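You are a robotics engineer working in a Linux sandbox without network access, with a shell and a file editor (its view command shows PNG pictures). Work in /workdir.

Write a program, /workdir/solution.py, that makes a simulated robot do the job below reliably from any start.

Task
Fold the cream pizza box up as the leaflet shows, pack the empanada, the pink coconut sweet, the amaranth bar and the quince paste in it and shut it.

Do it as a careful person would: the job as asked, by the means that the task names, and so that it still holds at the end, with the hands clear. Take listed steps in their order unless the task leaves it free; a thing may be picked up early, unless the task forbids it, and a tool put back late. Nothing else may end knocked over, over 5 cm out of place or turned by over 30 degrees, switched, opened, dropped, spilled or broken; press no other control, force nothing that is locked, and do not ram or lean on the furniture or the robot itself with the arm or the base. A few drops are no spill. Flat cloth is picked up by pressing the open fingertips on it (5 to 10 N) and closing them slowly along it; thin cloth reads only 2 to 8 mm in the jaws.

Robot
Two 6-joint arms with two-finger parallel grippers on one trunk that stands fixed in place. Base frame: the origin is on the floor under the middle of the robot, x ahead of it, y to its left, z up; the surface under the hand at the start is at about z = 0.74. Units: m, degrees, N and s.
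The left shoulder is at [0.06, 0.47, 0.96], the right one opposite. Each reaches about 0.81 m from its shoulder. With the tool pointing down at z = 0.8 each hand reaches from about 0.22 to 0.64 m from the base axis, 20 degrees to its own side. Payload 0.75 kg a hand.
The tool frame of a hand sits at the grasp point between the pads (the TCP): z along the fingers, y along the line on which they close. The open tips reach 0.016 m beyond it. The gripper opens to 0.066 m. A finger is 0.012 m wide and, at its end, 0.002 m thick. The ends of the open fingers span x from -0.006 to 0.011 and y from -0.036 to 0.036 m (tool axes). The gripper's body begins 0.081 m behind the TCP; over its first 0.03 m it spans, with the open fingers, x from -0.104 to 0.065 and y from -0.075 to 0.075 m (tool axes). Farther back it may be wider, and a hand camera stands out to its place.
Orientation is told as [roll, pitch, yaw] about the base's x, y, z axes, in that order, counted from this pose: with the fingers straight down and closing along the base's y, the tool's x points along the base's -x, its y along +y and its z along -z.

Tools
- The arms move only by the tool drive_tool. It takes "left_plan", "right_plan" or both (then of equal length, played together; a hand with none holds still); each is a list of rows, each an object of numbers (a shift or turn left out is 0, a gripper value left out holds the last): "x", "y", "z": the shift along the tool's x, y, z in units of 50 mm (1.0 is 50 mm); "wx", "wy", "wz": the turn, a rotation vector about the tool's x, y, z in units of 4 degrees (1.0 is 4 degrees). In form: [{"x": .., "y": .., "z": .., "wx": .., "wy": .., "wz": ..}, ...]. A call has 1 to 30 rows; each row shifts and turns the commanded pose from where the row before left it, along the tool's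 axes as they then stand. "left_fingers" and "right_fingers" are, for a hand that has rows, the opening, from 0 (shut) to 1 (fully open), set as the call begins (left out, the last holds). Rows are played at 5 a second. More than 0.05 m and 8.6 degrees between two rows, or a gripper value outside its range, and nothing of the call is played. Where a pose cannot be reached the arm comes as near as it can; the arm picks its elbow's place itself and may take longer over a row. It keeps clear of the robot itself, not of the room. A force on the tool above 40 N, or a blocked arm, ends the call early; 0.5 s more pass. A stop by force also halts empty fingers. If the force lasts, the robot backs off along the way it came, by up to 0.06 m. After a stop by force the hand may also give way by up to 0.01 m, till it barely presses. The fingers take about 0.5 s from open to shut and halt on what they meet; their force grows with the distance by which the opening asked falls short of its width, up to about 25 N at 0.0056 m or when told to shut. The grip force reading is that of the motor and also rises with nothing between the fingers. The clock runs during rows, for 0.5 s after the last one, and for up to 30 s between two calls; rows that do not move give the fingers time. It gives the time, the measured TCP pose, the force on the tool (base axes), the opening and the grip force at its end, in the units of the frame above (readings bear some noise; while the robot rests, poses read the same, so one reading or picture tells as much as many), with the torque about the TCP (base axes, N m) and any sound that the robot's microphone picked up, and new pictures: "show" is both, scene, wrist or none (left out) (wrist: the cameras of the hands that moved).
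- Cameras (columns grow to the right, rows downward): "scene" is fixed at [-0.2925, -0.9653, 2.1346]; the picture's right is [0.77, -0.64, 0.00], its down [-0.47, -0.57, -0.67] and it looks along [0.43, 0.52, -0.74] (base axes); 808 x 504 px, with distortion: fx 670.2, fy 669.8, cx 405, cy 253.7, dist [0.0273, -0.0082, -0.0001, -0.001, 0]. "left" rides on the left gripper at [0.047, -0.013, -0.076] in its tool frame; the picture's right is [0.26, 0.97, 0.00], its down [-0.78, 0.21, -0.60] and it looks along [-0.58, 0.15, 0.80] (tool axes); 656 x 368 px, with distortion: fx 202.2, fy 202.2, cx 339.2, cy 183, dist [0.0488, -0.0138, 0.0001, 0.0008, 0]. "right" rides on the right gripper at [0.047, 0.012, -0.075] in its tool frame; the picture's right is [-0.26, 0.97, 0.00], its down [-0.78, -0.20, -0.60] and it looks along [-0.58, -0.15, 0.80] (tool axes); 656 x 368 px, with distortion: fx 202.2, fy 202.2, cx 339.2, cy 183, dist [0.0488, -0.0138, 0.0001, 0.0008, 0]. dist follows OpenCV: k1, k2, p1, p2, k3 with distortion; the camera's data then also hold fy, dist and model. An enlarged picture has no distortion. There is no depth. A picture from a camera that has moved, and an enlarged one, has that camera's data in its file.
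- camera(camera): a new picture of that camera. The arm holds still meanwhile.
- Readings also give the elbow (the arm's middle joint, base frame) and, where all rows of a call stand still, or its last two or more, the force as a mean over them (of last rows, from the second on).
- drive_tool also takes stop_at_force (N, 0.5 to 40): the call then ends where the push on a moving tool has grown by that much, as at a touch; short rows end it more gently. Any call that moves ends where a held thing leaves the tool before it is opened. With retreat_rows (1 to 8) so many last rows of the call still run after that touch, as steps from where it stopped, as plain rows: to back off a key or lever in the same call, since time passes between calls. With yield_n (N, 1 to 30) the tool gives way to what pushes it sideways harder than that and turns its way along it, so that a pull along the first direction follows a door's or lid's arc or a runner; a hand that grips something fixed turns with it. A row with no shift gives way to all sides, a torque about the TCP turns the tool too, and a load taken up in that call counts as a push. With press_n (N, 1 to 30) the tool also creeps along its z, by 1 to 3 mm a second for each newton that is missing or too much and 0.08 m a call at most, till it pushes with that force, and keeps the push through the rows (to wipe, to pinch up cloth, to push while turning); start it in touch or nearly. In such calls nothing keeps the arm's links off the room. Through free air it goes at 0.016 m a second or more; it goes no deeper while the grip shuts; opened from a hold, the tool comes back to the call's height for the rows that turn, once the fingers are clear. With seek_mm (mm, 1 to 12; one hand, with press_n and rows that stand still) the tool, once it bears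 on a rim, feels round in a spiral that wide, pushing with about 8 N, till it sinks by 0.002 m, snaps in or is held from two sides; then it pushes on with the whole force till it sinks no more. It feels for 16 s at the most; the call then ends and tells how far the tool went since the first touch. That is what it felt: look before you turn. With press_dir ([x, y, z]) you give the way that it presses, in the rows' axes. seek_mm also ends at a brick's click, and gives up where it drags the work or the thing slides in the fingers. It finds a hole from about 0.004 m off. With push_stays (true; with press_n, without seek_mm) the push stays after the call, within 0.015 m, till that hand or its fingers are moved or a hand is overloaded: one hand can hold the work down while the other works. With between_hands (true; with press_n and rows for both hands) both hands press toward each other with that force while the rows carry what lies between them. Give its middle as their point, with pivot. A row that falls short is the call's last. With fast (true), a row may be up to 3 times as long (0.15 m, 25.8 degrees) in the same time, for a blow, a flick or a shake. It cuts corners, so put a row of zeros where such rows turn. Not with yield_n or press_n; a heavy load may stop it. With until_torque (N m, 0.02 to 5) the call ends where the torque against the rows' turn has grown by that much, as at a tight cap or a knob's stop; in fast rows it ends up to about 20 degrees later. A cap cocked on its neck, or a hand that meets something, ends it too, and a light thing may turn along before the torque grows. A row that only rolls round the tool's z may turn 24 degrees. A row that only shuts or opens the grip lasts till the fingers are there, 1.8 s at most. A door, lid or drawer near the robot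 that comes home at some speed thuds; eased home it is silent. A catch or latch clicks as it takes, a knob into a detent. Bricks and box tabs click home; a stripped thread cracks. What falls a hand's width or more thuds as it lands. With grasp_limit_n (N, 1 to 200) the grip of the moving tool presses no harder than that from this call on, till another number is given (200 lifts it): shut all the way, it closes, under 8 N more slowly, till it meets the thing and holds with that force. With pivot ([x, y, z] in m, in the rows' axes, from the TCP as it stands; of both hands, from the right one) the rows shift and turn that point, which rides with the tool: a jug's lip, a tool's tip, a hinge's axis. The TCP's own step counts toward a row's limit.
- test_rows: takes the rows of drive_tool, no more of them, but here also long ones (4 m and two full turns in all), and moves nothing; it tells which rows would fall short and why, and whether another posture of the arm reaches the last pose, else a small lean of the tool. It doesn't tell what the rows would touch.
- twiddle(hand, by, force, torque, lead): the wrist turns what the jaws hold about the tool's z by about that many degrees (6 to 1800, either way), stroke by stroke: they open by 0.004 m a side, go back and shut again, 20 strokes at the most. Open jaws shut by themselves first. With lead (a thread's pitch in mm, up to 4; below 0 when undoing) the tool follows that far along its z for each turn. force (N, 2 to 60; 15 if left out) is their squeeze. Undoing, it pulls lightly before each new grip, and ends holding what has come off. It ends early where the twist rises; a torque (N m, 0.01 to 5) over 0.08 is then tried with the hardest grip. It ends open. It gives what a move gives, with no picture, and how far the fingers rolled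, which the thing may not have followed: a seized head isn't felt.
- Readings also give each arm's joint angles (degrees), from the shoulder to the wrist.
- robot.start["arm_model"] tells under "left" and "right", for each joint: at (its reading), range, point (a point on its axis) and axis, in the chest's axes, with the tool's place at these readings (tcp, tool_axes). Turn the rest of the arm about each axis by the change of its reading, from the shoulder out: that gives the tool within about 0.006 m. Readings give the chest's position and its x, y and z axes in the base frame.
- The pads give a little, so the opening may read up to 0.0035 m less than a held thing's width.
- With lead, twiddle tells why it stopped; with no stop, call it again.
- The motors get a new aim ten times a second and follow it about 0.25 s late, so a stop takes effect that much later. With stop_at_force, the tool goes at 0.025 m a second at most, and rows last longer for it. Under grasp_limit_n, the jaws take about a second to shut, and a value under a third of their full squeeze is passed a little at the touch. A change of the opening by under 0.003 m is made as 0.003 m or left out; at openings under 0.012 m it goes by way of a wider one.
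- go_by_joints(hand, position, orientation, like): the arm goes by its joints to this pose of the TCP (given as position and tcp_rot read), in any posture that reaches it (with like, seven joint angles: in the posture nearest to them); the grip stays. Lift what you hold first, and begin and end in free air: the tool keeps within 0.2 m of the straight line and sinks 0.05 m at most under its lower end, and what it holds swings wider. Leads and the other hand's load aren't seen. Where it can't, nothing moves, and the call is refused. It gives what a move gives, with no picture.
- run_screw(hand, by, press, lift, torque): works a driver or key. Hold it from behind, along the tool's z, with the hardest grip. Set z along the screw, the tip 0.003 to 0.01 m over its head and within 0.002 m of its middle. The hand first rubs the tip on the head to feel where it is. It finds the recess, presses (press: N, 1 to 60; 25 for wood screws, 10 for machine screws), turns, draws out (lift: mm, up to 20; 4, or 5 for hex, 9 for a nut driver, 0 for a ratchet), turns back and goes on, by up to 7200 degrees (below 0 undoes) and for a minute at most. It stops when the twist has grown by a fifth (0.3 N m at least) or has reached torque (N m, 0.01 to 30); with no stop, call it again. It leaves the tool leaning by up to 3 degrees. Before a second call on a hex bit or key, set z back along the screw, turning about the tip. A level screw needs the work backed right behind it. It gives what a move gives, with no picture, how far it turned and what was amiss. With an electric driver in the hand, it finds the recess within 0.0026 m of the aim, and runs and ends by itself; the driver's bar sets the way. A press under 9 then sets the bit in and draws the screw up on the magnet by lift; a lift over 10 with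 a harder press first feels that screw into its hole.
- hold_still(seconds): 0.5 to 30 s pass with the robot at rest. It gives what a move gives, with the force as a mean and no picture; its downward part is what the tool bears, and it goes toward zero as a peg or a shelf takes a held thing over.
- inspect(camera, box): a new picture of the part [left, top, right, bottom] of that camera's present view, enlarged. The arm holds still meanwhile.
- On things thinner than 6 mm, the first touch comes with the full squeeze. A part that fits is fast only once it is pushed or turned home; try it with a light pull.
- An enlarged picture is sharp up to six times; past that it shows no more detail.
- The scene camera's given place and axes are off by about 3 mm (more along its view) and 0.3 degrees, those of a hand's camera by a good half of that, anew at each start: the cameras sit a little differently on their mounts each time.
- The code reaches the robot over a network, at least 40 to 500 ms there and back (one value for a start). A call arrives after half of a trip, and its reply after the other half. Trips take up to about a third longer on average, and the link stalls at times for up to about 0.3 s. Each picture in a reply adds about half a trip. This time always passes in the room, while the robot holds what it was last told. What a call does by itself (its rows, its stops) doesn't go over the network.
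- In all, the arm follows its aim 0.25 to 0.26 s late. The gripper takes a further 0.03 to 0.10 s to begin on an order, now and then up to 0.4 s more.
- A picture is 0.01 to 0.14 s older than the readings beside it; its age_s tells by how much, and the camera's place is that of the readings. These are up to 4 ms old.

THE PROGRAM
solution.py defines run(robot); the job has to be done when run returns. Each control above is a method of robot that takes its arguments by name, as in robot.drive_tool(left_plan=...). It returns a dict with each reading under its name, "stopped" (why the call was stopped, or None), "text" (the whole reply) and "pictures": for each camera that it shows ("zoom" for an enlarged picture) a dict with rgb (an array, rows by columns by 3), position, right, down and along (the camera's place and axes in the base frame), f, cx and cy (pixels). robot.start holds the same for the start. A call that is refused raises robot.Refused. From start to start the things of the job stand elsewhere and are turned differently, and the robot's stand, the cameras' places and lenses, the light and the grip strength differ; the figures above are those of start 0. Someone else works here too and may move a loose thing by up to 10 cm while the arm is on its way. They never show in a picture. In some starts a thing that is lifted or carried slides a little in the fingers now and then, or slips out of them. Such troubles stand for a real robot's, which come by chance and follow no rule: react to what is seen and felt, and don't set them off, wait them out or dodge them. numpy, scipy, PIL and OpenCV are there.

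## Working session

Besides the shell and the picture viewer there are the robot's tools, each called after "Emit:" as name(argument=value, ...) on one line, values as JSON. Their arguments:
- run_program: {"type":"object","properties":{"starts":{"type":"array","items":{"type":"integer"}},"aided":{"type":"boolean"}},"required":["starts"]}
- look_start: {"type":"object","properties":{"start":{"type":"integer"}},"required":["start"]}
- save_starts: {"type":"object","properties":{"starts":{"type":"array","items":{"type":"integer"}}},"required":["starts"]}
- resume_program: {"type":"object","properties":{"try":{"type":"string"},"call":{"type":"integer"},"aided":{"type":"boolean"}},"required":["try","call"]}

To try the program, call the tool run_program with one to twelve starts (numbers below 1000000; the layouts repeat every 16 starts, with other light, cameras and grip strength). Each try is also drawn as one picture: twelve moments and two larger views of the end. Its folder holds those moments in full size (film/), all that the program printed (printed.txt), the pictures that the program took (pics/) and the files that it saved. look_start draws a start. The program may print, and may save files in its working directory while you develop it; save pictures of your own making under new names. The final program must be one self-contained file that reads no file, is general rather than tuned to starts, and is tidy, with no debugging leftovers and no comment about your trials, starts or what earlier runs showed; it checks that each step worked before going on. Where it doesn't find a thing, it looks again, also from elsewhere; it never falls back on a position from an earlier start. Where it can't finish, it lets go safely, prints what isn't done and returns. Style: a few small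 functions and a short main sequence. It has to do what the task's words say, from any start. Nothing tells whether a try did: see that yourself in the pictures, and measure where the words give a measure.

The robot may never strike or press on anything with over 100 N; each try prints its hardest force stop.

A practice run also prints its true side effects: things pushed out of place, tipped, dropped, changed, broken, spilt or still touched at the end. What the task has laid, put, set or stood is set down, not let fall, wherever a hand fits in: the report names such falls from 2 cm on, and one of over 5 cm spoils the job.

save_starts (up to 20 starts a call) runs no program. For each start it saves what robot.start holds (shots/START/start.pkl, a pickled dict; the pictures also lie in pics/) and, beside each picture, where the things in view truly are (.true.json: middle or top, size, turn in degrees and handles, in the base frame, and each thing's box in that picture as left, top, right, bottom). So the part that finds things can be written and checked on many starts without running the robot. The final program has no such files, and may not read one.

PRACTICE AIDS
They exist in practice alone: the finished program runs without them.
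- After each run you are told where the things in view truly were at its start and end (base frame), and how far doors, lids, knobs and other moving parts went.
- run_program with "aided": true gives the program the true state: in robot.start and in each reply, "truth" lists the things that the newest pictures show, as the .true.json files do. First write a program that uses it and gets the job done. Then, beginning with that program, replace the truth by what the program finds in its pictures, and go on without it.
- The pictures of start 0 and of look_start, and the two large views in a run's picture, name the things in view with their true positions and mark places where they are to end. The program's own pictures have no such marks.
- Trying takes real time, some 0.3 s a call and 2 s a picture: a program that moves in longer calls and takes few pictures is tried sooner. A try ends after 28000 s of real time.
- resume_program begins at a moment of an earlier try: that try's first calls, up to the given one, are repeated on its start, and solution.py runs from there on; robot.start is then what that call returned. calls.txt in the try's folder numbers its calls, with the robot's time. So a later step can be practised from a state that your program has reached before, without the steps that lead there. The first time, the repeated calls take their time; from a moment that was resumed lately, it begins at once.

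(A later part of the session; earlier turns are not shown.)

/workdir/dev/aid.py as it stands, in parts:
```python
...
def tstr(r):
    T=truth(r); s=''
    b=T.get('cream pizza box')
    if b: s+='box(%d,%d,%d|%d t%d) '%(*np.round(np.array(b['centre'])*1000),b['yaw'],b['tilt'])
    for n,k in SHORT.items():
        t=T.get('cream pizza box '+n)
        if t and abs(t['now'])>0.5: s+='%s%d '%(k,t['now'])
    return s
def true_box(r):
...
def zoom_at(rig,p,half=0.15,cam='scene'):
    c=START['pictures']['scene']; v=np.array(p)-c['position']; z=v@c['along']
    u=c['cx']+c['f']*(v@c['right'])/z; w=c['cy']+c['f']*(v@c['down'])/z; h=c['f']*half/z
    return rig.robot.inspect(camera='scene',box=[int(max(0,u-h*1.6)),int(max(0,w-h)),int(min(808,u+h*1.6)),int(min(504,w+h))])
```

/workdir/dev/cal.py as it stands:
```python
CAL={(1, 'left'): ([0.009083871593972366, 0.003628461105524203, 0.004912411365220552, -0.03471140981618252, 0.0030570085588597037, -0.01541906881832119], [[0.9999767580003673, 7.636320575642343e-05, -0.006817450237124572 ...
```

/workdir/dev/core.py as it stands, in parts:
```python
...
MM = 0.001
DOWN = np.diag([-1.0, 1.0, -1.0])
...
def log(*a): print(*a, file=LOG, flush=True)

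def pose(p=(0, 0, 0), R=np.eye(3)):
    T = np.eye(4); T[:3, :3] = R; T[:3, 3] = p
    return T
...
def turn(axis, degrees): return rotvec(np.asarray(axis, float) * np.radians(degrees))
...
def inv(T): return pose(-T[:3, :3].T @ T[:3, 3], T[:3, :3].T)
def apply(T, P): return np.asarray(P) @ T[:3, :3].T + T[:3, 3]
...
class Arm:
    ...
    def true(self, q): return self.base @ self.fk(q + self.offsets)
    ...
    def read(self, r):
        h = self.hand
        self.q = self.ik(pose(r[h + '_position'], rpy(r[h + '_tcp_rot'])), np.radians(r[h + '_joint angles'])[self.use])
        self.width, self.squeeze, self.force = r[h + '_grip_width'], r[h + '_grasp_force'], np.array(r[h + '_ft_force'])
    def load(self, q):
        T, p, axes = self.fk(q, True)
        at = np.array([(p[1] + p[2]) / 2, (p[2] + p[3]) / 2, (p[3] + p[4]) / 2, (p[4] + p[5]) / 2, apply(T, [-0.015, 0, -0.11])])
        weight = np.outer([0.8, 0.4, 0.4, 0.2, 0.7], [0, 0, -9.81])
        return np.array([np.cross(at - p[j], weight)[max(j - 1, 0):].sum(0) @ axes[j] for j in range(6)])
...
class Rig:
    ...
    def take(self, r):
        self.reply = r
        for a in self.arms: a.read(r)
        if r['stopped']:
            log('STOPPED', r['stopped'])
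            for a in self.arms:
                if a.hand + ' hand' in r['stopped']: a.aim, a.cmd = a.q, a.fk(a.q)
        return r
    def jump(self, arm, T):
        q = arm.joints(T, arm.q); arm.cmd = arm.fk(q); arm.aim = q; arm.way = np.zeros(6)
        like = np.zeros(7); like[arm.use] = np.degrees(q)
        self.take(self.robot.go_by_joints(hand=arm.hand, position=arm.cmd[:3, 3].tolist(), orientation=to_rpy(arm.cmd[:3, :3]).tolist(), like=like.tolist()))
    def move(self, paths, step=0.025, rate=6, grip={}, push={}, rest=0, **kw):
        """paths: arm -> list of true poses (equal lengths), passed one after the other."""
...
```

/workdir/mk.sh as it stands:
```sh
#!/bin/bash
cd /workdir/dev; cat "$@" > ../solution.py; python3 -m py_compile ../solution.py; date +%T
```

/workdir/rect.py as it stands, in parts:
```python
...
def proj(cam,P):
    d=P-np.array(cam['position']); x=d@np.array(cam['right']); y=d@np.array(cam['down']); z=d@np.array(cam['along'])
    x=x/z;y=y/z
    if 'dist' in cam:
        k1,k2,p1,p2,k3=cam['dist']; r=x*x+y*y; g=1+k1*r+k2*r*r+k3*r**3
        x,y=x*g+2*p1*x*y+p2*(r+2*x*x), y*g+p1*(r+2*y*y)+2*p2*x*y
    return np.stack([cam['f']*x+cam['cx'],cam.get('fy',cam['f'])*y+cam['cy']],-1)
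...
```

View /workdir/start0/pics/000_scene.png

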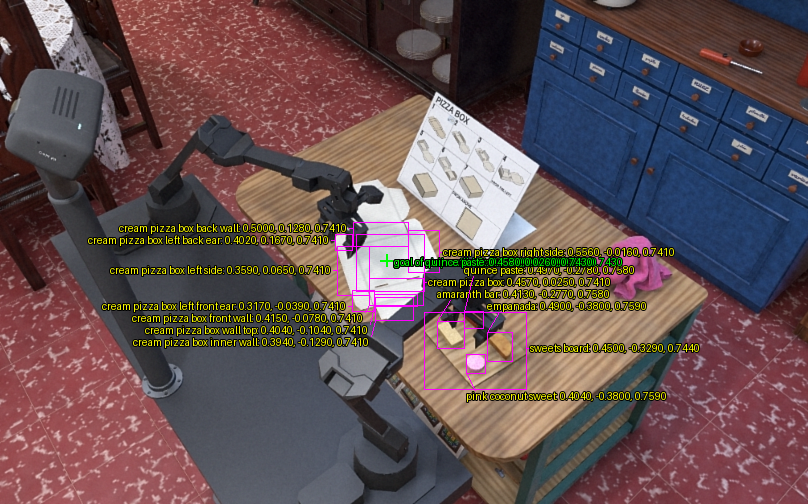

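```bash
cd /workdir; cat rect.py geo.py | head -60; python3 - <<'E'
import json,glob
for s in range(16):
    names={}
    for f in glob.glob(f'shots/{s}/pics/*true.json'):
        d=json.load(open(f))
        for t in (d if isinstance(d,list) else d.get('things',d)): names[t['name']]=t
    o=[]
    for n,t in names.items():
        if n in('cream pizza box','sweets board') or not any(k in n for k in ('pizza box ','empanada','coconut','amaranth','quince')):
            o.append(f"{n[:14]} {t.get('centre')} {t.get('size') if n not in('cream pizza box','sweets board') else ''} {t.get('yaw')}")
    print(s,' | '.join(o))
E
```

```text
import pickle, json, numpy as np, cv2
def proj(cam,P):
    d=P-np.array(cam['position']); x=d@np.array(cam['right']); y=d@np.array(cam['down']); z=d@np.array(cam['along'])
    x=x/z;y=y/z
    if 'dist' in cam:
        k1,k2,p1,p2,k3=cam['dist']; r=x*x+y*y; g=1+k1*r+k2*r*r+k3*r**3
        x,y=x*g+2*p1*x*y+p2*(r+2*x*x), y*g+p1*(r+2*y*y)+2*p2*x*y
    return np.stack([cam['f']*x+cam['cx'],cam.get('fy',cam['f'])*y+cam['cy']],-1)
def rectify(im,cam,c,yaw,ext=(-150,150,-220,370),s=3,z=0.743):
    a=np.radians(yaw)
    u=np.arange(ext[0]*s,ext[1]*s)/s/1000; v=np.arange(ext[2]*s,ext[3]*s)/s/1000
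    V,U=np.meshgrid(v,u)
    P=np.stack([c[0]+U*np.cos(a)-V*np.sin(a),c[1]+U*np.sin(a)+V*np.cos(a),np.full_like(U,z)],-1)
    p=proj(cam,P).astype(np.float32)
    return cv2.remap(im,p[...,0],p[...,1],cv2.INTER_CUBIC)
if __name__=='__main__':
    im=cv2.imread('runs/002_start3/pics/008_zoom.png'); cam=json.load(open('runs/002_start3/pics/008_zoom.json'))
    r=rectify(im,cam,[0.431,0.072],29)
    for v in range(-200,370,50):
        cv2.line(r,((v+220)*3,0),((v+220)*3,20),(0,255,255),1); cv2.putText(r,str(v),((v+220)*3,34),0,0.5,(0,255,255))
    for u in range(-150,150,50):
        cv2.line(r,(0,(u+150)*3),(20,(u+150)*3),(0,255,255),1); cv2.putText(r,str(u),(22,(u+150)*3),0,0.5,(0,255,255))
    cv2.imwrite('tmp/a.png',r)
import pickle, json, numpy as np, collections
acc=collections.defaultdict(lambda: collections.defaultdict(list))
for s in range(16):
    T={}
    for c in ['scene','left','right']:
        for t in json.load(open(f'shots/{s}/pics/000_{c}.true.json'))['things']:
            T[t['name']]=t
    b=T['cream pizza box']; c=np.array(b['centre']); 
    # finer yaw from pivots
    a=np.radians(b['yaw'])
    if 'cream pizza box left side' in T and 'cream pizza box right side' in T:
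        pass
    R=np.array([[np.cos(a),-np.sin(a),0],[np.sin(a),np.cos(a),0],[0,0,1]])
    for n,t in T.items():
        if 'pizza' in n:
            for k in ['centre','pivot','top']:
                if k in t: acc[n][k].append(R.T@(np.array(t[k])-c))
            if 'axis' in t: acc[n]['axis'].append(R.T@np.array(t['axis'])/1000)
            if 'handles' in t: acc[n]['h'].append(R.T@(np.array(t['handles'][0])-c))
            if 'shut_open' in t: acc[n]['so'].append(np.array(t['shut_open'])/1000)
        elif s==0: print(n)
for n in acc:
    print(n, len(list(acc[n].values())[0]), {k:np.round(np.mean(v,0)*1000,1).tolist() for k,v in acc[n].items()})
0 cream pizza bo [0.457, 0.025, 0.741]  -22.0 | sweets board [0.45, -0.329, 0.744]  175.0
1 cream pizza bo [0.428, 0.063, 0.741]  1.0 | sweets board [0.478, -0.303, 0.744]  107.0
2 cream pizza bo [0.419, 0.199, 0.741]  -2.0 | sweets board [0.497, -0.294, 0.744]  -51.0
3 cream pizza bo [0.431, 0.072, 0.741]  29.0 | sweets board [0.454, -0.285, 0.744]  113.0
4 cream pizza bo [0.463, 0.035, 0.741]  4.0 | sweets board [0.42, -0.317, 0.744]  -127.0
5 cream pizza bo [0.449, 0.079, 0.741]  15.0 | sweets board [0.448, -0.312, 0.744]  -50.0
6 cream pizza bo [0.402, 0.051, 0.741]  5.0 | sweets board [0.484, -0.302, 0.744]  -165.0
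7 cream pizza bo [0.465, 0.104, 0.741]  1.0 | sweets board [0.383, -0.257, 0.744]  93.0
8 cream pizza bo [0.471, 0.051, 0.741]  9.0 | sweets board [0.435, -0.316, 0.744]  3.0
9 cream pizza bo [0.399, 0.026, 0.741]  -8.0 | sweets board [0.466, -0.286, 0.744]  12.0
10 cream pizza bo [0.517, 0.189, 0.741]  -29.0 | sweets board [0.505, -0.28, 0.744]  62.0
11 cream pizza bo [0.382, 0.055, 0.741]  52.0 | sweets board [0.427, -0.293, 0.744]  88.0
12 cream pizza bo [0.461, 0.041, 0.741]  -8.0 | sweets board [0.431, -0.337, 0.744]  166.0
13 cream pizza bo [0.435, 0.091, 0.741]  31.0 | sweets board [0.537, -0.306, 0.744]  27.0
14 cream pizza bo [0.423, 0.105, 0.741]  -15.0 | sweets board [0.492, -0.301, 0.744]  -150.0
15 cream pizza bo [0.432, 0.029, 0.741]  24.0 | sweets board [0.418, -0.349, 0.744]  -44.0
```

```bash
cd /workdir; cat > tmp/top.py <<'E'
import sys; sys.path.insert(0,'/workdir')
import pickle, numpy as np, cv2
from rect import proj
out=[]
for s in range(16):
    st=pickle.load(open(f'shots/{s}/start.pkl','rb')); c=st['pictures']['scene']
    k=400
    xs=np.arange(0.9,0.0,-1/k); ys=np.arange(0.75,-0.65,-1/k)
    Yy,Xx=np.meshgrid(ys,xs); P=np.stack([Xx,Yy,np.full_like(Xx,0.74)],-1)
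    p=proj(c,P).astype(np.float32); im=cv2.remap(c['rgb'][...,::-1].copy(),p[...,0],p[...,1],cv2.INTER_CUBIC)
    for x in np.arange(0.1,0.9,0.1):
        for y in np.arange(-0.6,0.75,0.1): cv2.circle(im,(int((0.75-y)*k),int((0.9-x)*k)),1,(0,255,0) if abs(y)>1e-6 and abs(x-0.3)>1e-6 else (255,255,0),-1)
    cv2.putText(im,f"{s} cam {np.round(c['position'],1)}",(3,14),0,0.5,(0,255,255),1)
    out.append(im)
cv2.imwrite('tmp/top_a.png',np.vstack([np.hstack(out[r:r+3]) for r in (0,3,6)]))
cv2.imwrite('tmp/top_b.png',np.vstack([np.hstack((out+[out[0]*0]*2)[r:r+3]) for r in (9,12,15)]))
E
python3 tmp/top.py
```

```text
(no output)
```

View /workdir/tmp/top_a.png

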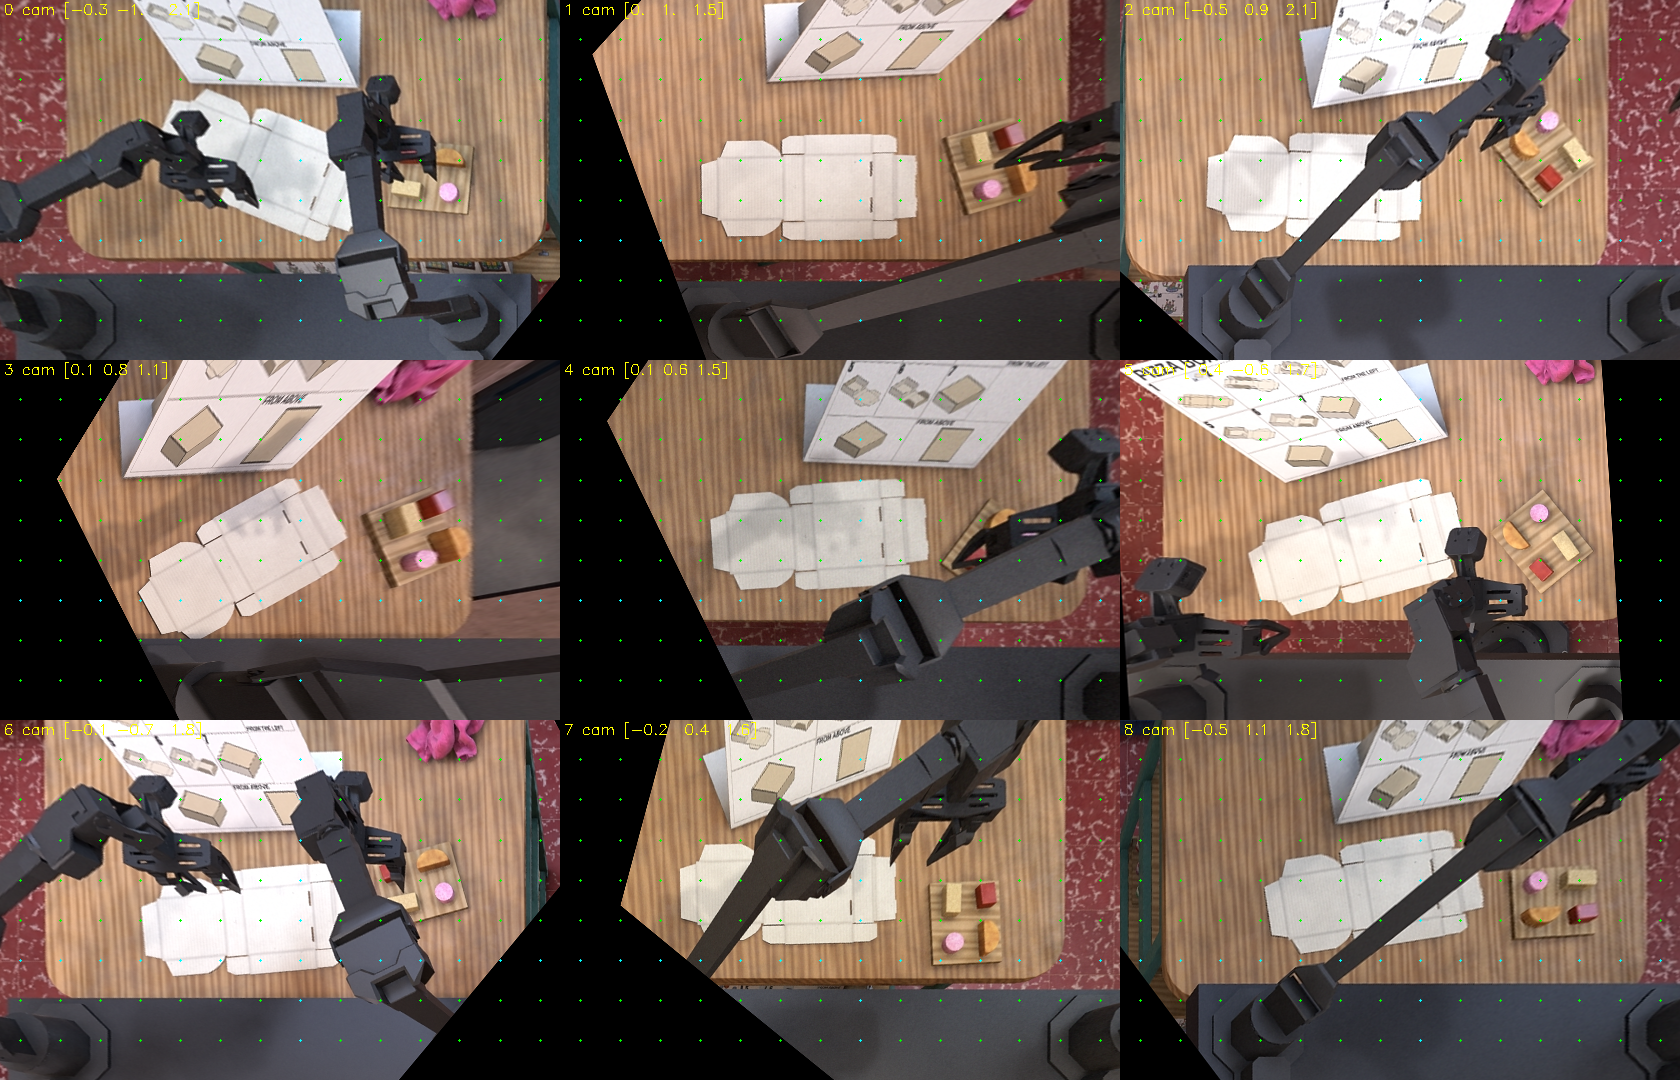

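View /workdir/tmp/top_b.png

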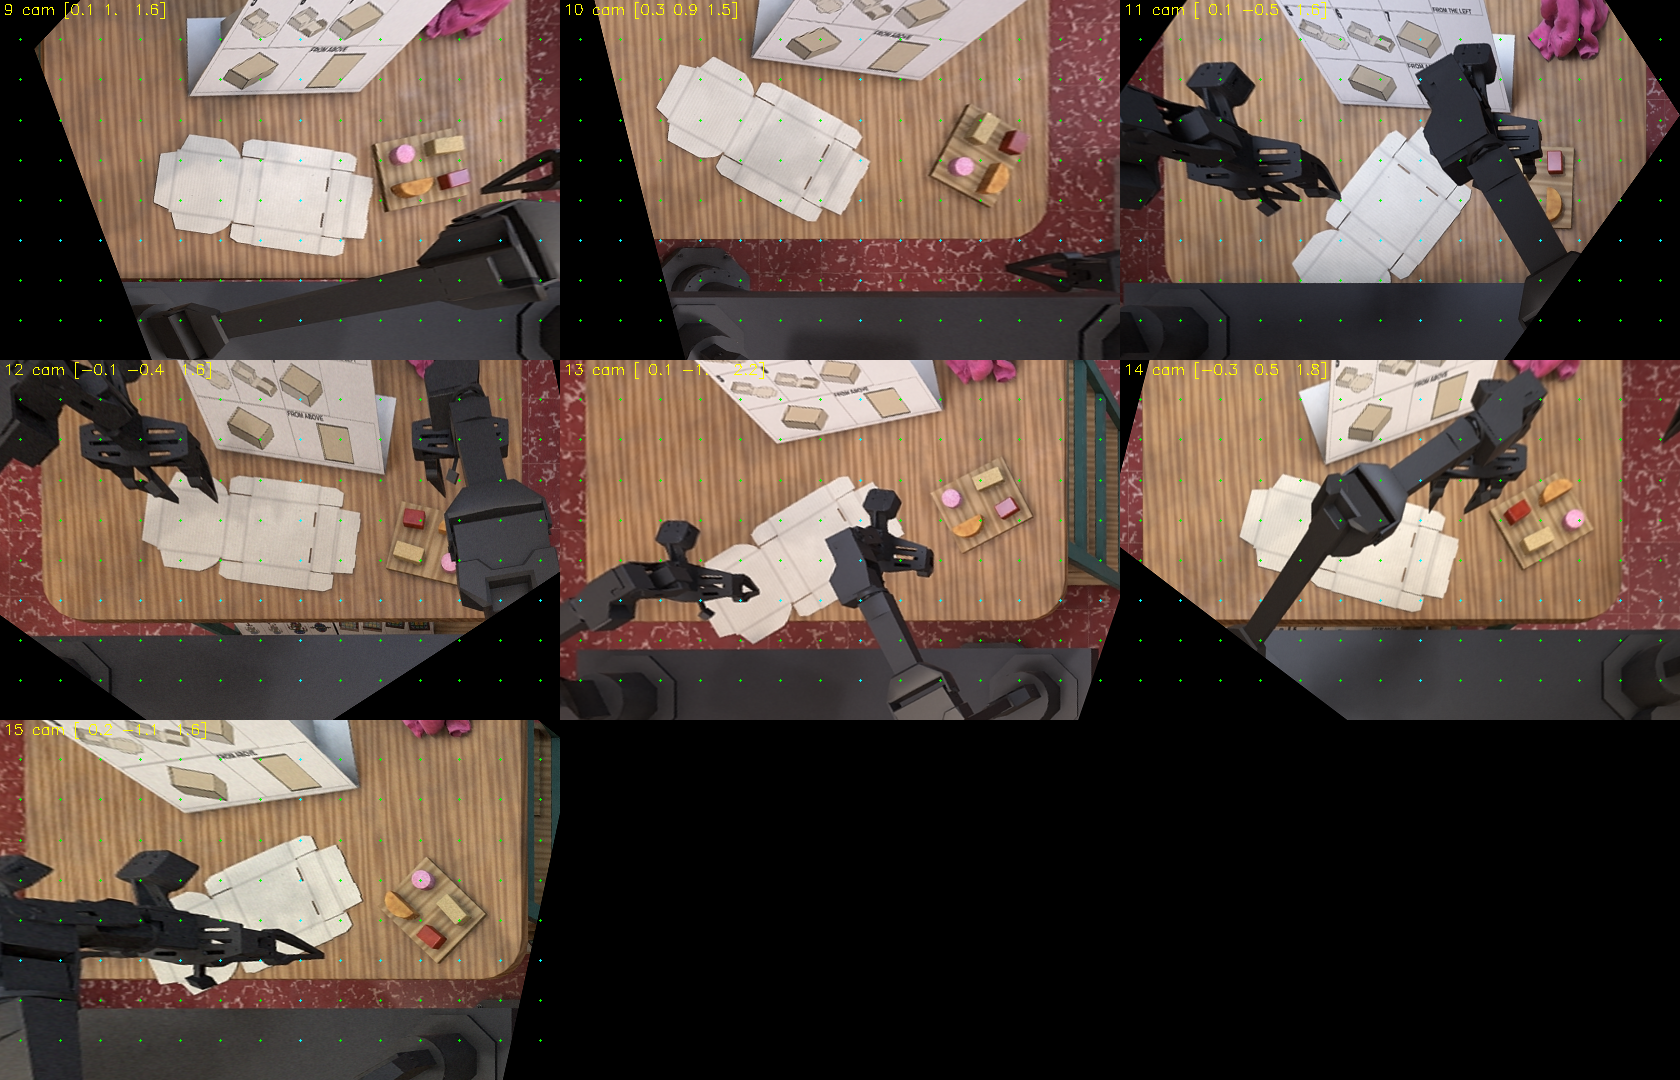

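```bash
cd /workdir
cat > dev/fold.py <<'E'
TIP=np.array([0.003,0,0.016])
def hinge(B,u,v,out):
    """Frame on a crease: x outward over the flat flap, z up, origin on the table."""
    return B@pose([u*MM,v*MM,0],turn(Z,out))
def finger(H,x,z,lean,side,half,pitch=0,y=0):
    """Tool pose with the tip of one finger at (x,y,z) mm of H; half>0 outer finger, <0 inner; side=+1: tool y outward."""
    Rm=turn(Y,lean)@turn(X,pitch)@turn(Z,-90*side)@DOWN
    return H@pose(np.array([x,y,z])*MM-Rm@(TIP+[0,side*half*MM,0]),Rm)
def leaned(arm,p,lean,spin=0,toward=None):
    d=arm.pts[1][:2]-p[:2]; a=np.degrees(np.arctan2(-d[1],-d[0])) if toward is None else toward
    Rm=turn(Z,a)@turn(Y,-lean)@DOWN@turn(Z,spin)
    return pose(p-Rm@TIP,Rm)
def up(T,d): return pose(np.array([0,0,d*MM]))@T
E
cat > dev/e2.py <<'E'
def run(robot):
    global START; START=robot.start
    rig=Rig(robot); L,R=rig.arms
    for a in rig.arms: a.offsets,a.base=map(np.array,CAL[1,a.hand])
    B=true_box(robot.start)
    side=-1
    def show(tag,a=L):
        T=inv(hinge(true_box(rig.reply),-81.5,30,180))@a.T; w=a.width/2
        log(tag,'B',apply(T,TIP+[0,side*w,0])/MM,'w %.1f'%(a.width/MM),'F',a.force,'FR',R.force,tstr(rig.reply))
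    H=hinge(B,-81.5,30,180)
    rig.jump(R,pose([0.3,-0.3,0.95],DOWN))
    rig.jump(L,finger(H,-4,100,0,side,-29))
    robot.camera(camera='scene')
    P={L:-Z*12}
    rig.move({L:finger(H,-4,15,3.3,side,-29)},grip={L:0.058},grasp_limit_n=200)
    rig.move({L:finger(H,-4,3,3.3,side,-29)},step=0.004)
    rig.move({L:finger(H,-4,3,3.3,side,-29)},push=P);show('press')
    rig.move({L:finger(H,-4,3,3.3,side,-27)},push=P,grip={L:0.03},grasp_limit_n=10,rest=2);show('close')
    rig.move({L:finger(H,-4,3,-45,side,-L.width/2/MM)},push=P,rate=3);show('roll')
    rig.move({L:finger(H,-8,8,-45,side,-33)},grip={L:0.066},rest=1);show('open')
    rig.move({L:finger(H,-8,50,0,side,-33)});show('up')
    B=true_box(rig.reply); H=hinge(B,-81.5,30,180)
    rig.move({L:finger(H,60,30,20,side,33,20)});show('out')
    hold=leaned(R,apply(B,[0.02,-0.05,0.003]),30)
    rig.jump(R,up(hold,80))
    rig.move({R:up(hold,8)},grip={R:0.05})
    rig.move({R:hold},step=0.004)
    rig.move({R:hold},push={R:-Z*15});show('hold')
    def arc(t):
        r=np.interp(t,[20,50,70,100],[38,42,42,40]); t=np.radians(t)
        return r*np.cos(t),1.5+r*np.sin(t)
    def tip(th):
        e=np.array([49.2*np.cos(np.radians(th))+1.5*np.sin(np.radians(th)),1.5+49.2*np.sin(np.radians(th))-1.5*np.cos(np.radians(th))])
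        a=min(np.radians(90-24.7),np.pi) if th<65.3 else np.radians(th)
        d=np.interp(th,[20,50],[14,8])
        return e-d*np.array([np.cos(a),np.sin(a)])
    at=lambda th: finger(H,*tip(th),20,side,33,20)
    rig.move({L:[finger(H,56,4,20,side,33,20),at(19)]},step=0.01);show('touch')
    last=19
    for th in (30,40,50,70,90,120,150,175):
        rig.move({L:[at(t) for t in np.linspace(last,th,int((th-last)/5)+2)[1:]]},step=0.01,rest=1);show('sweep %d'%th)
        last=th
        if th in(90,175): zoom_at(rig,apply(B,[-0.05,0.02,0.02]),0.12)
        if th>=70:
            back=max(0.55*(th-12)-12,25) if th<175 else 60
            rig.move({L:[at(t) for t in np.linspace(th,back,int((th-back)/8)+2)[1:]]},step=0.01,rest=3);show('back %d'%back)
            last=back
    for i in range(2): rig.take(robot.hold_still(seconds=20)); show('wait')
    zoom_at(rig,apply(B,[-0.05,0.02,0.02]),0.12)
E
./mk.sh core.py aid.py cal.py fold.py e2.py
```

```text
11:29:05
```

Emit:
run_program(starts=[1], aided=true)

```text
start 1: the program ran to its end; ended at 108 s after 34 calls; force stops 0; side effects: sweet box is still touched; picture: runs/010_start1/film.png
truly, at the start (base frame, m): cream pizza box middle [0.428, 0.063, 0.741], turned 1.0 degrees; empanada middle [0.444, -0.359, 0.759], turned -163.0 degrees; cream pizza box inside top [0.428, 0.065, 0.743], turned 1.0 degrees; pink coconut sweet middle [0.413, -0.279, 0.759], turned 107.0 degrees; amaranth bar middle [0.512, -0.249, 0.758], turned -167.0 degrees; quince paste middle [0.542, -0.328, 0.758], turned -159.0 degrees; cream pizza box left side middle [0.322, 0.062, 0.741], turned to 0.0 degrees (shut 90.0, open 0.0); sweets board middle [0.478, -0.303, 0.744], turned 107.0 degrees; cream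 pizza box left front ear middle [0.323, -0.05, 0.741], turned to -0.0 degrees (shut 90.0, open 0.0); cream pizza box front wall middle [0.429, -0.048, 0.741], turned to -0.0 degrees (shut 90.0, open 0.0); cream pizza box wall top middle [0.429, -0.076, 0.741], turned to -0.0 degrees (shut 90.0, open 0.0); cream pizza box left back ear middle [0.321, 0.173, 0.741], turned to 0.0 degrees (shut 90.0, open 0.0); cream pizza box back wall middle [0.427, 0.175, 0.741], turned to -0.0 degrees (shut 90.0, open 0.0); cream pizza box inner wall middle [0.43, -0.103, 0.741], turned to 0.0 degrees (shut 90.0, open 0.0); cream pizza box right side middle [0.534, 0.065, 0.741], turned to 0.0 degrees (shut 90.0, open 0.0); cream pizza box right front ear middle [0.535, -0.048, 0.741], turned to -0.0 degrees (shut 90.0, open 0.0)
truly, at the end (base frame, m): cream pizza box middle [0.436, 0.064, 0.741], turned 7.0 degrees; empanada middle [0.444, -0.359, 0.759], turned -163.0 degrees; cream pizza box inside top [0.436, 0.066, 0.743], turned 7.0 degrees; pink coconut sweet middle [0.413, -0.279, 0.759], turned 107.0 degrees; amaranth bar middle [0.512, -0.249, 0.758], turned -167.0 degrees; quince paste middle [0.542, -0.328, 0.758], turned -159.0 degrees; cream pizza box left side middle [0.332, 0.052, 0.749], turned to 18.7 degrees (shut 90.0, open 0.0); cream pizza box front wall middle [0.45, -0.046, 0.742], turned to 0.2 degrees (shut 90.0, open 0.0); cream pizza box left back ear middle [0.319, 0.162, 0.75], turned to 0.6 degrees (shut 90.0, open 0.0); cream pizza box wall top middle [0.453, -0.074, 0.742], turned to 1.1 degrees (shut 90.0, open 0.0); cream pizza box left front ear middle [0.346, -0.06, 0.749], turned to -0.0 degrees (shut 90.0, open 0.0); cream pizza box inner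 wall middle [0.456, -0.101, 0.743], turned to 1.2 degrees (shut 90.0, open 0.0); cream pizza box right side middle [0.542, 0.077, 0.742], turned to 1.2 degrees (shut 90.0, open 0.0); cream pizza box back wall middle [0.423, 0.175, 0.741], turned to 0.0 degrees (shut 90.0, open 0.0); cream pizza box right front ear middle [0.555, -0.034, 0.743], turned to 1.1 degrees (shut 90.0, open 0.0); cream pizza box left lid wing middle [0.314, 0.272, 0.742], turned to 0.5 degrees (shut 90.0, open 0.0)
truly, parts that move: cream pizza box left side turns from 90 (shut) to 0 (open) degrees: 0 at the start, 0 to 46.7 on the way, 18.7 at the end; cream pizza box left front ear turns from 90 (shut) to 0 (open) degrees: -0 at the start, -0 to -0 on the way, -0 at the end; cream pizza box front wall turns from 90 (shut) to 0 (open) degrees: -0 at the start, -0 to 0.3 on the way, 0.2 at the end; cream pizza box wall top turns from 90 (shut) to 0 (open) degrees: -0 at the start, -0 to 1.1 on the way, 1.1 at the end; cream pizza box left back ear turns from 90 (shut) to 0 (open) degrees: 0 at the start, 0 to 0.6 on the way, 0.6 at the end; cream pizza box back wall turns from 90 (shut) to 0 (open) degrees: -0 at the start, -1.5 to 0.4 on the way, 0 at the end; cream pizza box inner wall turns from 90 (shut) to 0 (open) degrees: 0 at the start, 0 to 1.2 on the way, 1.2 at the end; cream pizza box right side turns from 90 (shut) to 0 (open) degrees: 0 at the start, 0 to 1.3 on the way, 1.2 at the end
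```

```bash
cd /workdir; D=$(ls -td runs/*/ | head -1); cat $D/log.txt; ls $D/pics
```

```text
press B [53.8 -2.  -0.1] w 57.6 F [ 6.  -5.1 20.1] FR [ 6.6  4.1 -0.2] box(428,63,741|1 t0) 
close B [49.  -1.9  0.5] w 48.6 F [-10.4  12.5  17.8] FR [ 6.6  4.1 -0.5] box(427,63,741|1 t0) 
roll B [34.1 -1.8 36.2] w 46.0 F [-18.6  13.4  19.8] FR [ 5.8  2.9 -1.1] box(430,62,741|1 t0) SL46 
open B [47.3 -2.  52. ] w 66.0 F [ 17.7 -16.5  -9.3] FR [ 5.3  3.3 -0.9] box(435,61,744|1 t1) SL18 
up B [29.  -3.1 49.6] w 66.0 F [ 10.1 -11.7  -5. ] FR [ 3.8  3.9 -1.7] box(400,64,857|3 t58) SL18 BW-1 LID0 WL0 
out B [ 93.6 -14.4  29.9] w 66.0 F [  5.5 -10.5  -7. ] FR [ 4.2  3.3 -1.6] box(436,64,742|7 t0) SL18 SR1 BL0 WT1 IW1 WL0 
hold B [ 95.2 -14.4  30.3] w 66.0 F [ 4.4 -8.1 -5.5] FR [-0.2 -1.8 17.2] box(437,65,741|7 t0) SL18 SR1 FR1 BL0 WT1 IW1 WL0 
touch B [ 75.2 -12.6   3.8] w 66.0 F [-5.3  8.9  5.4] FR [-0.5 -1.4 17.4] box(436,65,741|7 t0) SL18 SR1 FR1 BL0 WT1 IW1 WL0 
sweep 30 B [ 71.2 -12.8  13.9] w 66.0 F [ 1.  -0.2 -5.9] FR [-0.9 -1.7 19.3] box(436,65,741|7 t0) SL18 SR1 FR1 BL0 WT1 IW1 WL0 
sweep 40 B [ 69.1 -12.5  22.1] w 66.0 F [-0.9  1.2 -6.9] FR [-0.1 -0.2 17.8] box(436,65,741|7 t0) SL18 SR1 FR1 BL0 WT1 IW1 WL0 
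sweep 50 B [ 64.5 -11.5  30.6] w 66.0 F [-0.1  2.1 -7. ] FR [-0.7 -1.2 19.1] box(436,64,741|7 t0) SL18 SR1 FR1 BL0 WT1 IW1 WL0 
sweep 70 B [ 50.9 -11.2  39.5] w 66.0 F [-1.7  2.  -8.3] FR [ 0.5 -0.7 17.9] box(436,64,741|7 t0) SL18 SR1 FR1 BL0 WT1 IW1 WL0 
back 25 B [ 73.3 -13.5   8.7] w 66.0 F [ 1.1 -2.2  3.5] FR [ 0.  -0.4 19.5] box(436,64,741|7 t0) SL18 SR1 FR1 BL0 WT1 IW1 WL0 
sweep 90 B [ 36.6 -11.6  41.7] w 66.0 F [-7.1  9.3  2.3] FR [ 1.  -0.4 19. ] box(436,64,741|7 t0) SL18 SR1 FR1 BL0 WT1 IW1 WL0 
back 30 B [ 71.7 -12.9  15. ] w 66.0 F [ 1.7 -1.5  3. ] FR [ 0.6 -0.5 19.4] box(436,64,741|7 t0) SL18 SR1 FR1 BL0 WT1 IW1 WL0 
sweep 120 B [13.5 -8.  38.6] w 66.0 F [-4.4  6.7  3.7] FR [ 0.9  0.8 18.3] box(436,64,741|7 t0) SL18 SR1 FR1 BL0 WT1 IW1 WL0 
back 47 B [ 64.8 -12.7  28.7] w 66.0 F [ 0.9 -1.9  4.1] FR [ 0.6  1.3 19.4] box(436,64,741|7 t0) SL18 SR1 FR1 BL0 WT1 IW1 WL0 
sweep 150 B [-0.1 -7.7 24. ] w 66.0 F [-8.2  8.5  4.9] FR [ 0.2  1.2 19.1] box(436,64,741|7 t0) SL18 SR1 FR1 BL0 BR1 WT1 IW1 
back 63 B [ 55.  -13.   36.3] w 66.0 F [ 4.6 -6.8 -7.2] FR [-0.6  0.9 18.9] box(436,64,741|7 t0) SL18 SR1 FR1 BL0 WT1 IW1 WL0 
sweep 175 B [-6.3 -7.2  6.9] w 66.0 F [-6.8  6.6  5.3] FR [-0.7  1.3 19.5] box(436,64,741|7 t0) SL18 SR1 FR1 BL0 BR1 WT1 IW1 
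back 60 B [ 57.1 -13.   34.8] w 66.0 F [ 2.  -2.8  0.7] FR [ 1.2  0.5 18.7] box(436,64,741|7 t0) SL18 SR1 FR1 BL0 WT1 IW1 WL0 
wait B [ 58.8 -14.8  33. ] w 66.0 F [-0.1  0.9  0.7] FR [ 1.1 -0.1 19. ] box(436,64,741|7 t0) SL18 SR1 FR1 BL0 WT1 IW1 WL0 
wait B [ 58.8 -14.9  32.5] w 66.0 F [-0.2  0.7  0.7] FR [ 1.   0.2 19.7] box(436,64,741|7 t0) SL18 SR1 FR1 BL0 WT1 IW1 
000_left.json
000_left.png
000_right.json
000_right.png
000_scene.json
000_scene.png
003_scene.json
003_scene.png
029_zoom.json
029_zoom.png
039_zoom.json
039_zoom.png
045_zoom.json
045_zoom.png
```

View /workdir/runs/010_start1/film.png

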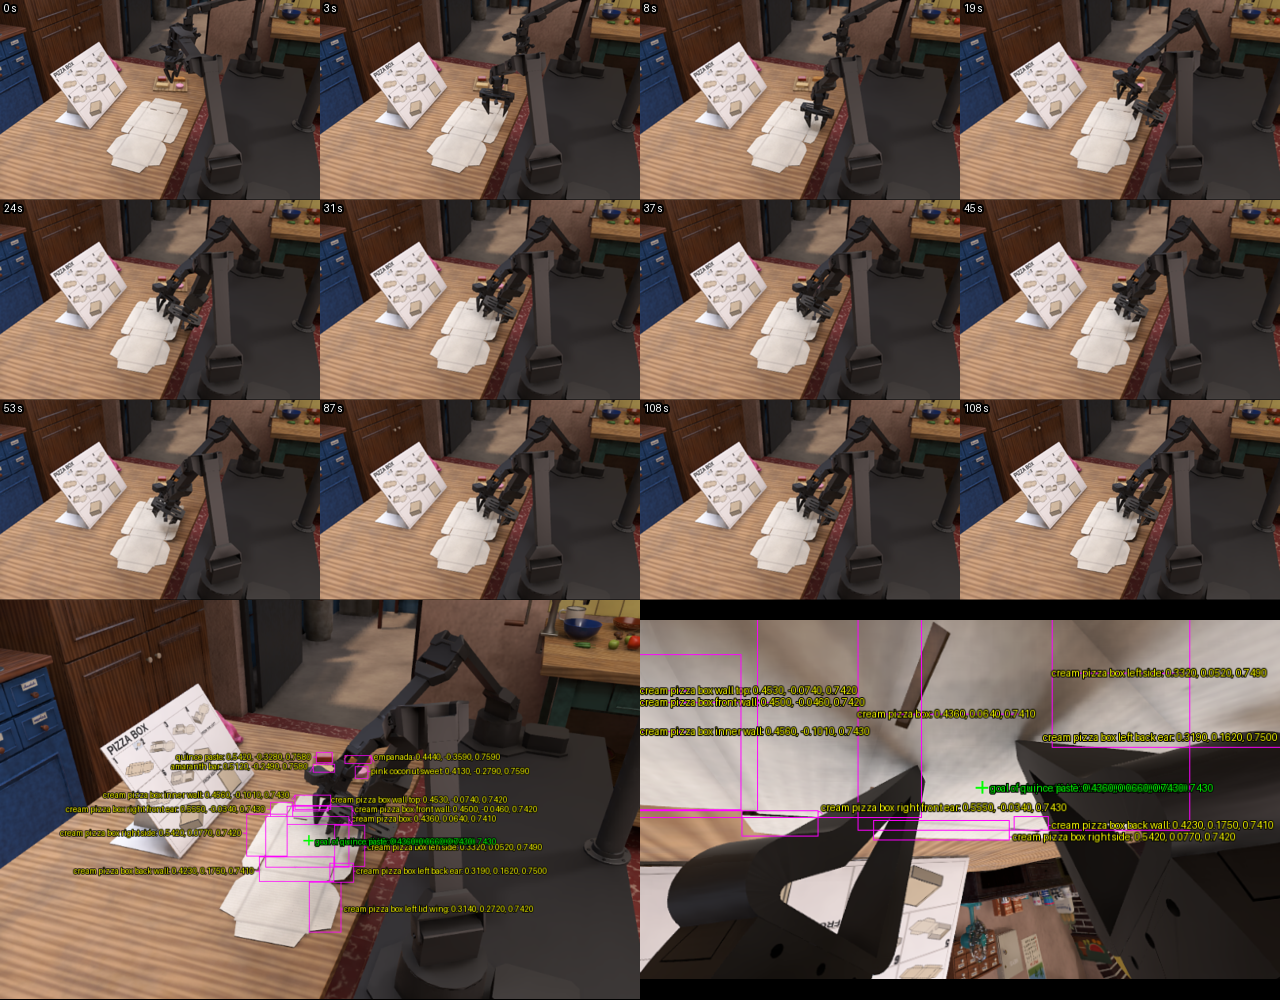

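```bash
cd /workdir; D=$(ls -td runs/*/ | head -1); cut -c1-230 $D/calls.txt | head -16; ls $D $D/film
```

```text
1 1.2 s go_by_joints
2 3.2 s go_by_joints
3 3.3 s camera
4 4.9 s drive_tool
5 6.2 s drive_tool
6 7.1 s drive_tool
7 8.4 s drive_tool
8 12.5 s drive_tool
9 13.6 s drive_tool
10 15.8 s drive_tool
11 17.5 s drive_tool
12 19.4 s go_by_joints
13 20.6 s drive_tool
14 21.9 s drive_tool
15 22.7 s drive_tool
16 24.4 s drive_tool
runs/010_start1/:
calls.txt
film
film.png
log.txt
pics
printed.txt
solution.py

runs/010_start1//film:
00_0s.png
01_3s.png
02_8s.png
03_19s.png
04_24s.png
05_31s.png
06_37s.png
07_45s.png
08_53s.png
09_87s.png
10_108s.png
11_108s.png
```

```bash
cd /workdir; python3 - <<'E'
s=open('dev/e2.py').read()
a=s.index("    rig.move({L:finger(H,-4,15"); b=s.index("    B=true_box(rig.reply); H=")
s=s[:a]+'''    rig.move({L:finger(H,-11,15,2.8,side,-33)},grip={L:0.066},grasp_limit_n=200)
    rig.move({L:finger(H,-11,3,2.8,side,-33)},step=0.004)
    rig.move({L:finger(H,-11,3,2.8,side,-33)},push=P);show('press')
    rig.move({L:finger(H,-11,3,2.8,side,-30)},push=P,grip={L:0.03},grasp_limit_n=8,rest=2);show('close')
    for phi in (10,20,30):
        rig.move({L:finger(H,-11,3,-phi,side,-L.width/2/MM)},push=P,rate=3);show('roll')
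    rig.move({L:finger(H,-11,3,-8,side,-L.width/2/MM)},push=P,rate=4);show('unroll')
    rig.move({L:finger(H,-11,3,-8,side,-33)},grip={L:0.066},rest=1);show('open')
    rig.move({L:finger(H,-11,40,0,side,-33)});show('up')
'''+s[b:]
s=s.replace("last=19","last=12").replace("at(19)","at(12)").replace("d=np.interp(th,[20,50],[14,8])","d=np.interp(th,[12,20,50],[10,12,8])").replace("for th in (30,40,50,70","for th in (20,30,50,70")
open('dev/e2.py','w').write(s)
E
./mk.sh core.py aid.py cal.py fold.py e2.py
```

```text
11:33:09
```

Emit:
run_program(starts=[1], aided=true)

```text
start 1: the program ran to its end; ended at 109 s after 37 calls; force stops 1, the hardest at 40 N; side effects: sweet box is still touched; picture: runs/011_start1/film.png
truly, at the start (base frame, m): cream pizza box middle [0.428, 0.063, 0.741], turned 1.0 degrees; empanada middle [0.444, -0.359, 0.759], turned -163.0 degrees; cream pizza box inside top [0.428, 0.065, 0.743], turned 1.0 degrees; pink coconut sweet middle [0.413, -0.279, 0.759], turned 107.0 degrees; amaranth bar middle [0.512, -0.249, 0.758], turned -167.0 degrees; quince paste middle [0.542, -0.328, 0.758], turned -159.0 degrees; cream pizza box left side middle [0.322, 0.062, 0.741], turned to 0.0 degrees (shut 90.0, open 0.0); sweets board middle [0.478, -0.303, 0.744], turned 107.0 degrees; cream pizza box left front ear middle [0.323, -0.05, 0.741], turned to -0.0 degrees (shut 90.0, open 0.0); cream pizza box front wall middle [0.429, -0.048, 0.741], turned to -0.0 degrees (shut 90.0, open 0.0); cream pizza box wall top middle [0.429, -0.076, 0.741], turned to -0.0 degrees (shut 90.0, open 0.0); cream pizza box left back ear middle [0.321, 0.173, 0.741], turned to 0.0 degrees (shut 90.0, open 0.0); cream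 pizza box back wall middle [0.427, 0.175, 0.741], turned to -0.0 degrees (shut 90.0, open 0.0); cream pizza box inner wall middle [0.43, -0.103, 0.741], turned to 0.0 degrees (shut 90.0, open 0.0); cream pizza box right side middle [0.534, 0.065, 0.741], turned to 0.0 degrees (shut 90.0, open 0.0); cream pizza box right front ear middle [0.535, -0.048, 0.741], turned to -0.0 degrees (shut 90.0, open 0.0)
truly, at the end (base frame, m): cream pizza box middle [0.458, 0.06, 0.742], turned -3.0 degrees; empanada middle [0.444, -0.359, 0.759], turned -163.0 degrees; cream pizza box inside top [0.458, 0.061, 0.743], turned -3.0 degrees; pink coconut sweet middle [0.413, -0.279, 0.759], turned 107.0 degrees; amaranth bar middle [0.512, -0.249, 0.758], turned -167.0 degrees; quince paste middle [0.542, -0.328, 0.758], turned -159.0 degrees; cream pizza box front wall middle [0.453, -0.052, 0.741], turned to 0.0 degrees (shut 90.0, open 0.0); cream pizza box left side middle [0.372, 0.064, 0.766], turned to 79.1 degrees (shut 90.0, open 0.0); cream pizza box wall top middle [0.451, -0.079, 0.742], turned to 0.0 degrees (shut 90.0, open 0.0); cream pizza box left front ear middle [0.363, -0.048, 0.765], turned to -6.7 degrees (shut 90.0, open 0.0); cream pizza box left back ear middle [0.375, 0.174, 0.765], turned to -6.7 degrees (shut 90.0, open 0.0); cream pizza box inner wall middle [0.45, -0.107, 0.742], turned to -0.0 degrees (shut 90.0, open 0.0); cream pizza box right side middle [0.564, 0.054, 0.742], turned to 0.0 degrees (shut 90.0, open 0.0); cream pizza box right front ear middle [0.559, -0.058, 0.742], turned to 0.0 degrees (shut 90.0, open 0.0); cream pizza box back wall middle [0.464, 0.171, 0.742], turned to -0.0 degrees (shut 90.0, open 0.0); cream pizza box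 right back ear middle [0.57, 0.165, 0.742], turned to 0.1 degrees (shut 90.0, open 0.0)
truly, parts that move: cream pizza box left side turns from 90 (shut) to 0 (open) degrees: 0 at the start, 0 to 144.3 on the way, 79.1 at the end; cream pizza box left front ear turns from 90 (shut) to 0 (open) degrees: -0 at the start, -22 to -0 on the way, -6.7 at the end; cream pizza box front wall turns from 90 (shut) to 0 (open) degrees: -0 at the start, -0 to 0.1 on the way, 0 at the end; cream pizza box wall top turns from 90 (shut) to 0 (open) degrees: -0 at the start, -0 to -0 on the way, 0 at the end; cream pizza box left back ear turns from 90 (shut) to 0 (open) degrees: 0 at the start, -22 to 0 on the way, -6.7 at the end; cream pizza box back wall turns from 90 (shut) to 0 (open) degrees: -0 at the start, -0 to -0 on the way, -0 at the end; cream pizza box inner wall turns from 90 (shut) to 0 (open) degrees: 0 at the start, 0 to 0 on the way, -0 at the end; cream pizza box right side turns from 90 (shut) to 0 (open) degrees: 0 at the start, 0 to 0 on the way, 0 at the end
```

```bash
cd /workdir; D=$(ls -td runs/*/ | head -1); cut -c1-150 $D/log.txt
```

```text
press B [54.9 -1.7  0. ] w 65.6 F [ 4.4 -4.8 20.1] FR [6.7 4.2 0. ] box(428,63,741|1 t0) 
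close B [49.1 -1.8  0.5] w 58.2 F [-10.1  11.5  17. ] FR [ 6.5  4.1 -0.5] box(427,63,741|1 t0) 
roll B [47.2 -1.7 13.1] w 57.4 F [-11.8  11.   16.3] FR [ 5.8  4.3 -1.4] box(427,63,741|1 t0) SL15 
roll B [43.8 -2.  22.2] w 56.4 F [-13.2  11.7  18.1] FR [ 5.7  3.8 -1.6] box(427,63,741|1 t0) SL26 
roll B [39.  -1.4 30.9] w 55.2 F [-10.6   9.3  19.6] FR [ 4.2  4.3 -0.8] box(428,63,741|1 t0) SL38 
unroll B [34.8 -1.2  8.9] w 39.4 F [ 12.  -13.    1.8] FR [ 4.4  3.5 -1.5] box(429,63,741|1 t0) SL9 
open B [60.5 -0.1 12.5] w 66.0 F [  9.7 -11.1  -5.5] FR [ 4.5  3.4 -0.8] box(434,63,742|1 t0) SL11 
up B [61.1 -0.9 40.5] w 66.0 F [  9.9 -12.3  -5.5] FR [ 4.   3.4 -1.7] box(434,63,742|1 t0) SL11 
out B [60.   0.2 29.4] w 66.0 F [ 6.8 -9.9 -6.1] FR [ 4.2  3.3 -1.5] box(434,63,742|1 t0) SL11 
hold B [61.   0.  29.9] w 66.0 F [ 5.6 -8.9 -6.5] FR [ 5.7  7.1 16. ] box(434,63,741|1 t0) SL11 
touch B [50.6  3.1  3.1] w 66.0 F [-15.2  14.8  17.8] FR [ 6.2  7.1 16.8] box(434,63,741|1 t0) SL11 
sweep 20 B [46.2  2.1  4. ] w 66.0 F [-4.7  2.8 -6.5] FR [ 6.3  6.9 17.6] box(434,63,741|1 t0) SL12 
sweep 30 B [44.   1.8 11.9] w 66.0 F [-3.6  0.6 -8.9] FR [ 5.5  6.5 18. ] box(434,63,741|1 t0) SL22 
sweep 50 B [37.   1.3 24.8] w 66.0 F [ -5.4   0.2 -10.8] FR [ 6.7  7.1 17.7] box(434,63,741|1 t0) SL38 
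sweep 70 B [23.7  1.3 35.8] w 66.0 F [-9.4  2.3 -5.2] FR [ 5.4  6.9 17.7] box(434,63,741|1 t0) SL59 
back 25 B [41.9  0.  10.4] w 66.0 F [ 1.6 -2.6  3.8] FR [ 5.5  6.1 18.5] box(434,63,741|1 t0) SL27 
sweep 90 B [ 8.   0.5 39.3] w 66.0 F [-14.   11.5   2.9] FR [ 4.6  6.  16.6] box(434,63,741|1 t0) SL80 
back 30 B [39.1 -0.3 15.5] w 66.0 F [ 2.  -3.6  4.9] FR [ 4.9  4.9 17.3] box(434,63,741|1 t0) SL39 
sweep 120 B [-14.5   1.1  37.4] w 66.0 F [-11.4  11.3   5.9] FR [ 4.3  4.1 16.9] box(434,63,741|1 t0) SL116 
back 47 B [31.3  0.6 28.4] w 66.0 F [ 1.5 -1.8  5.3] FR [ 2.9  4.5 18. ] box(434,63,741|1 t0) SL59 
sweep 150 B [-28.2   1.7  26.6] w 66.0 F [-17.3  13.2  13.6] FR [ 3.5  3.9 18.3] box(435,62,741|1 t0) SL142 FL-16 BL-16 
back 63 B [20.9 -1.  36.9] w 66.0 F [ 9.1 -9.5 -5.4] FR [ 3.6  2.2 19.1] box(435,62,741|1 t0) SL73 FL-5 BL-5 
STOPPED stopped in row 20 (right hand): the force on the tool passed its limit at 40 N (the readings are from after the stop); the commanded pose is n
sweep 175 B [-28.6   1.4  26.4] w 66.0 F [ 2.3 -1.6  3.5] FR [-1.9 -1.9  3.1] box(436,61,741|0 t0) SL144 FL-22 BL-22 
back 60 B [60.9  6.3 59.9] w 66.0 F [ 9.4 -9.7 -5.7] FR [1.3 0.6 0.9] box(458,60,742|-3 t0) SL79 FL-6 BL-6 
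wait B [64.1  7.  62.4] w 66.0 F [ 0.5 -2.2 -4.3] FR [0.1 0.7 0.4] box(458,60,742|-3 t0) SL79 FL-6 BL-6 
wait B [62.6  7.2 65.1] w 66.0 F [ 1.2 -1.5 -1.4] FR [0.  0.5 0.4] box(458,60,742|-3 t0) SL79 FL-6 BL-6 
```

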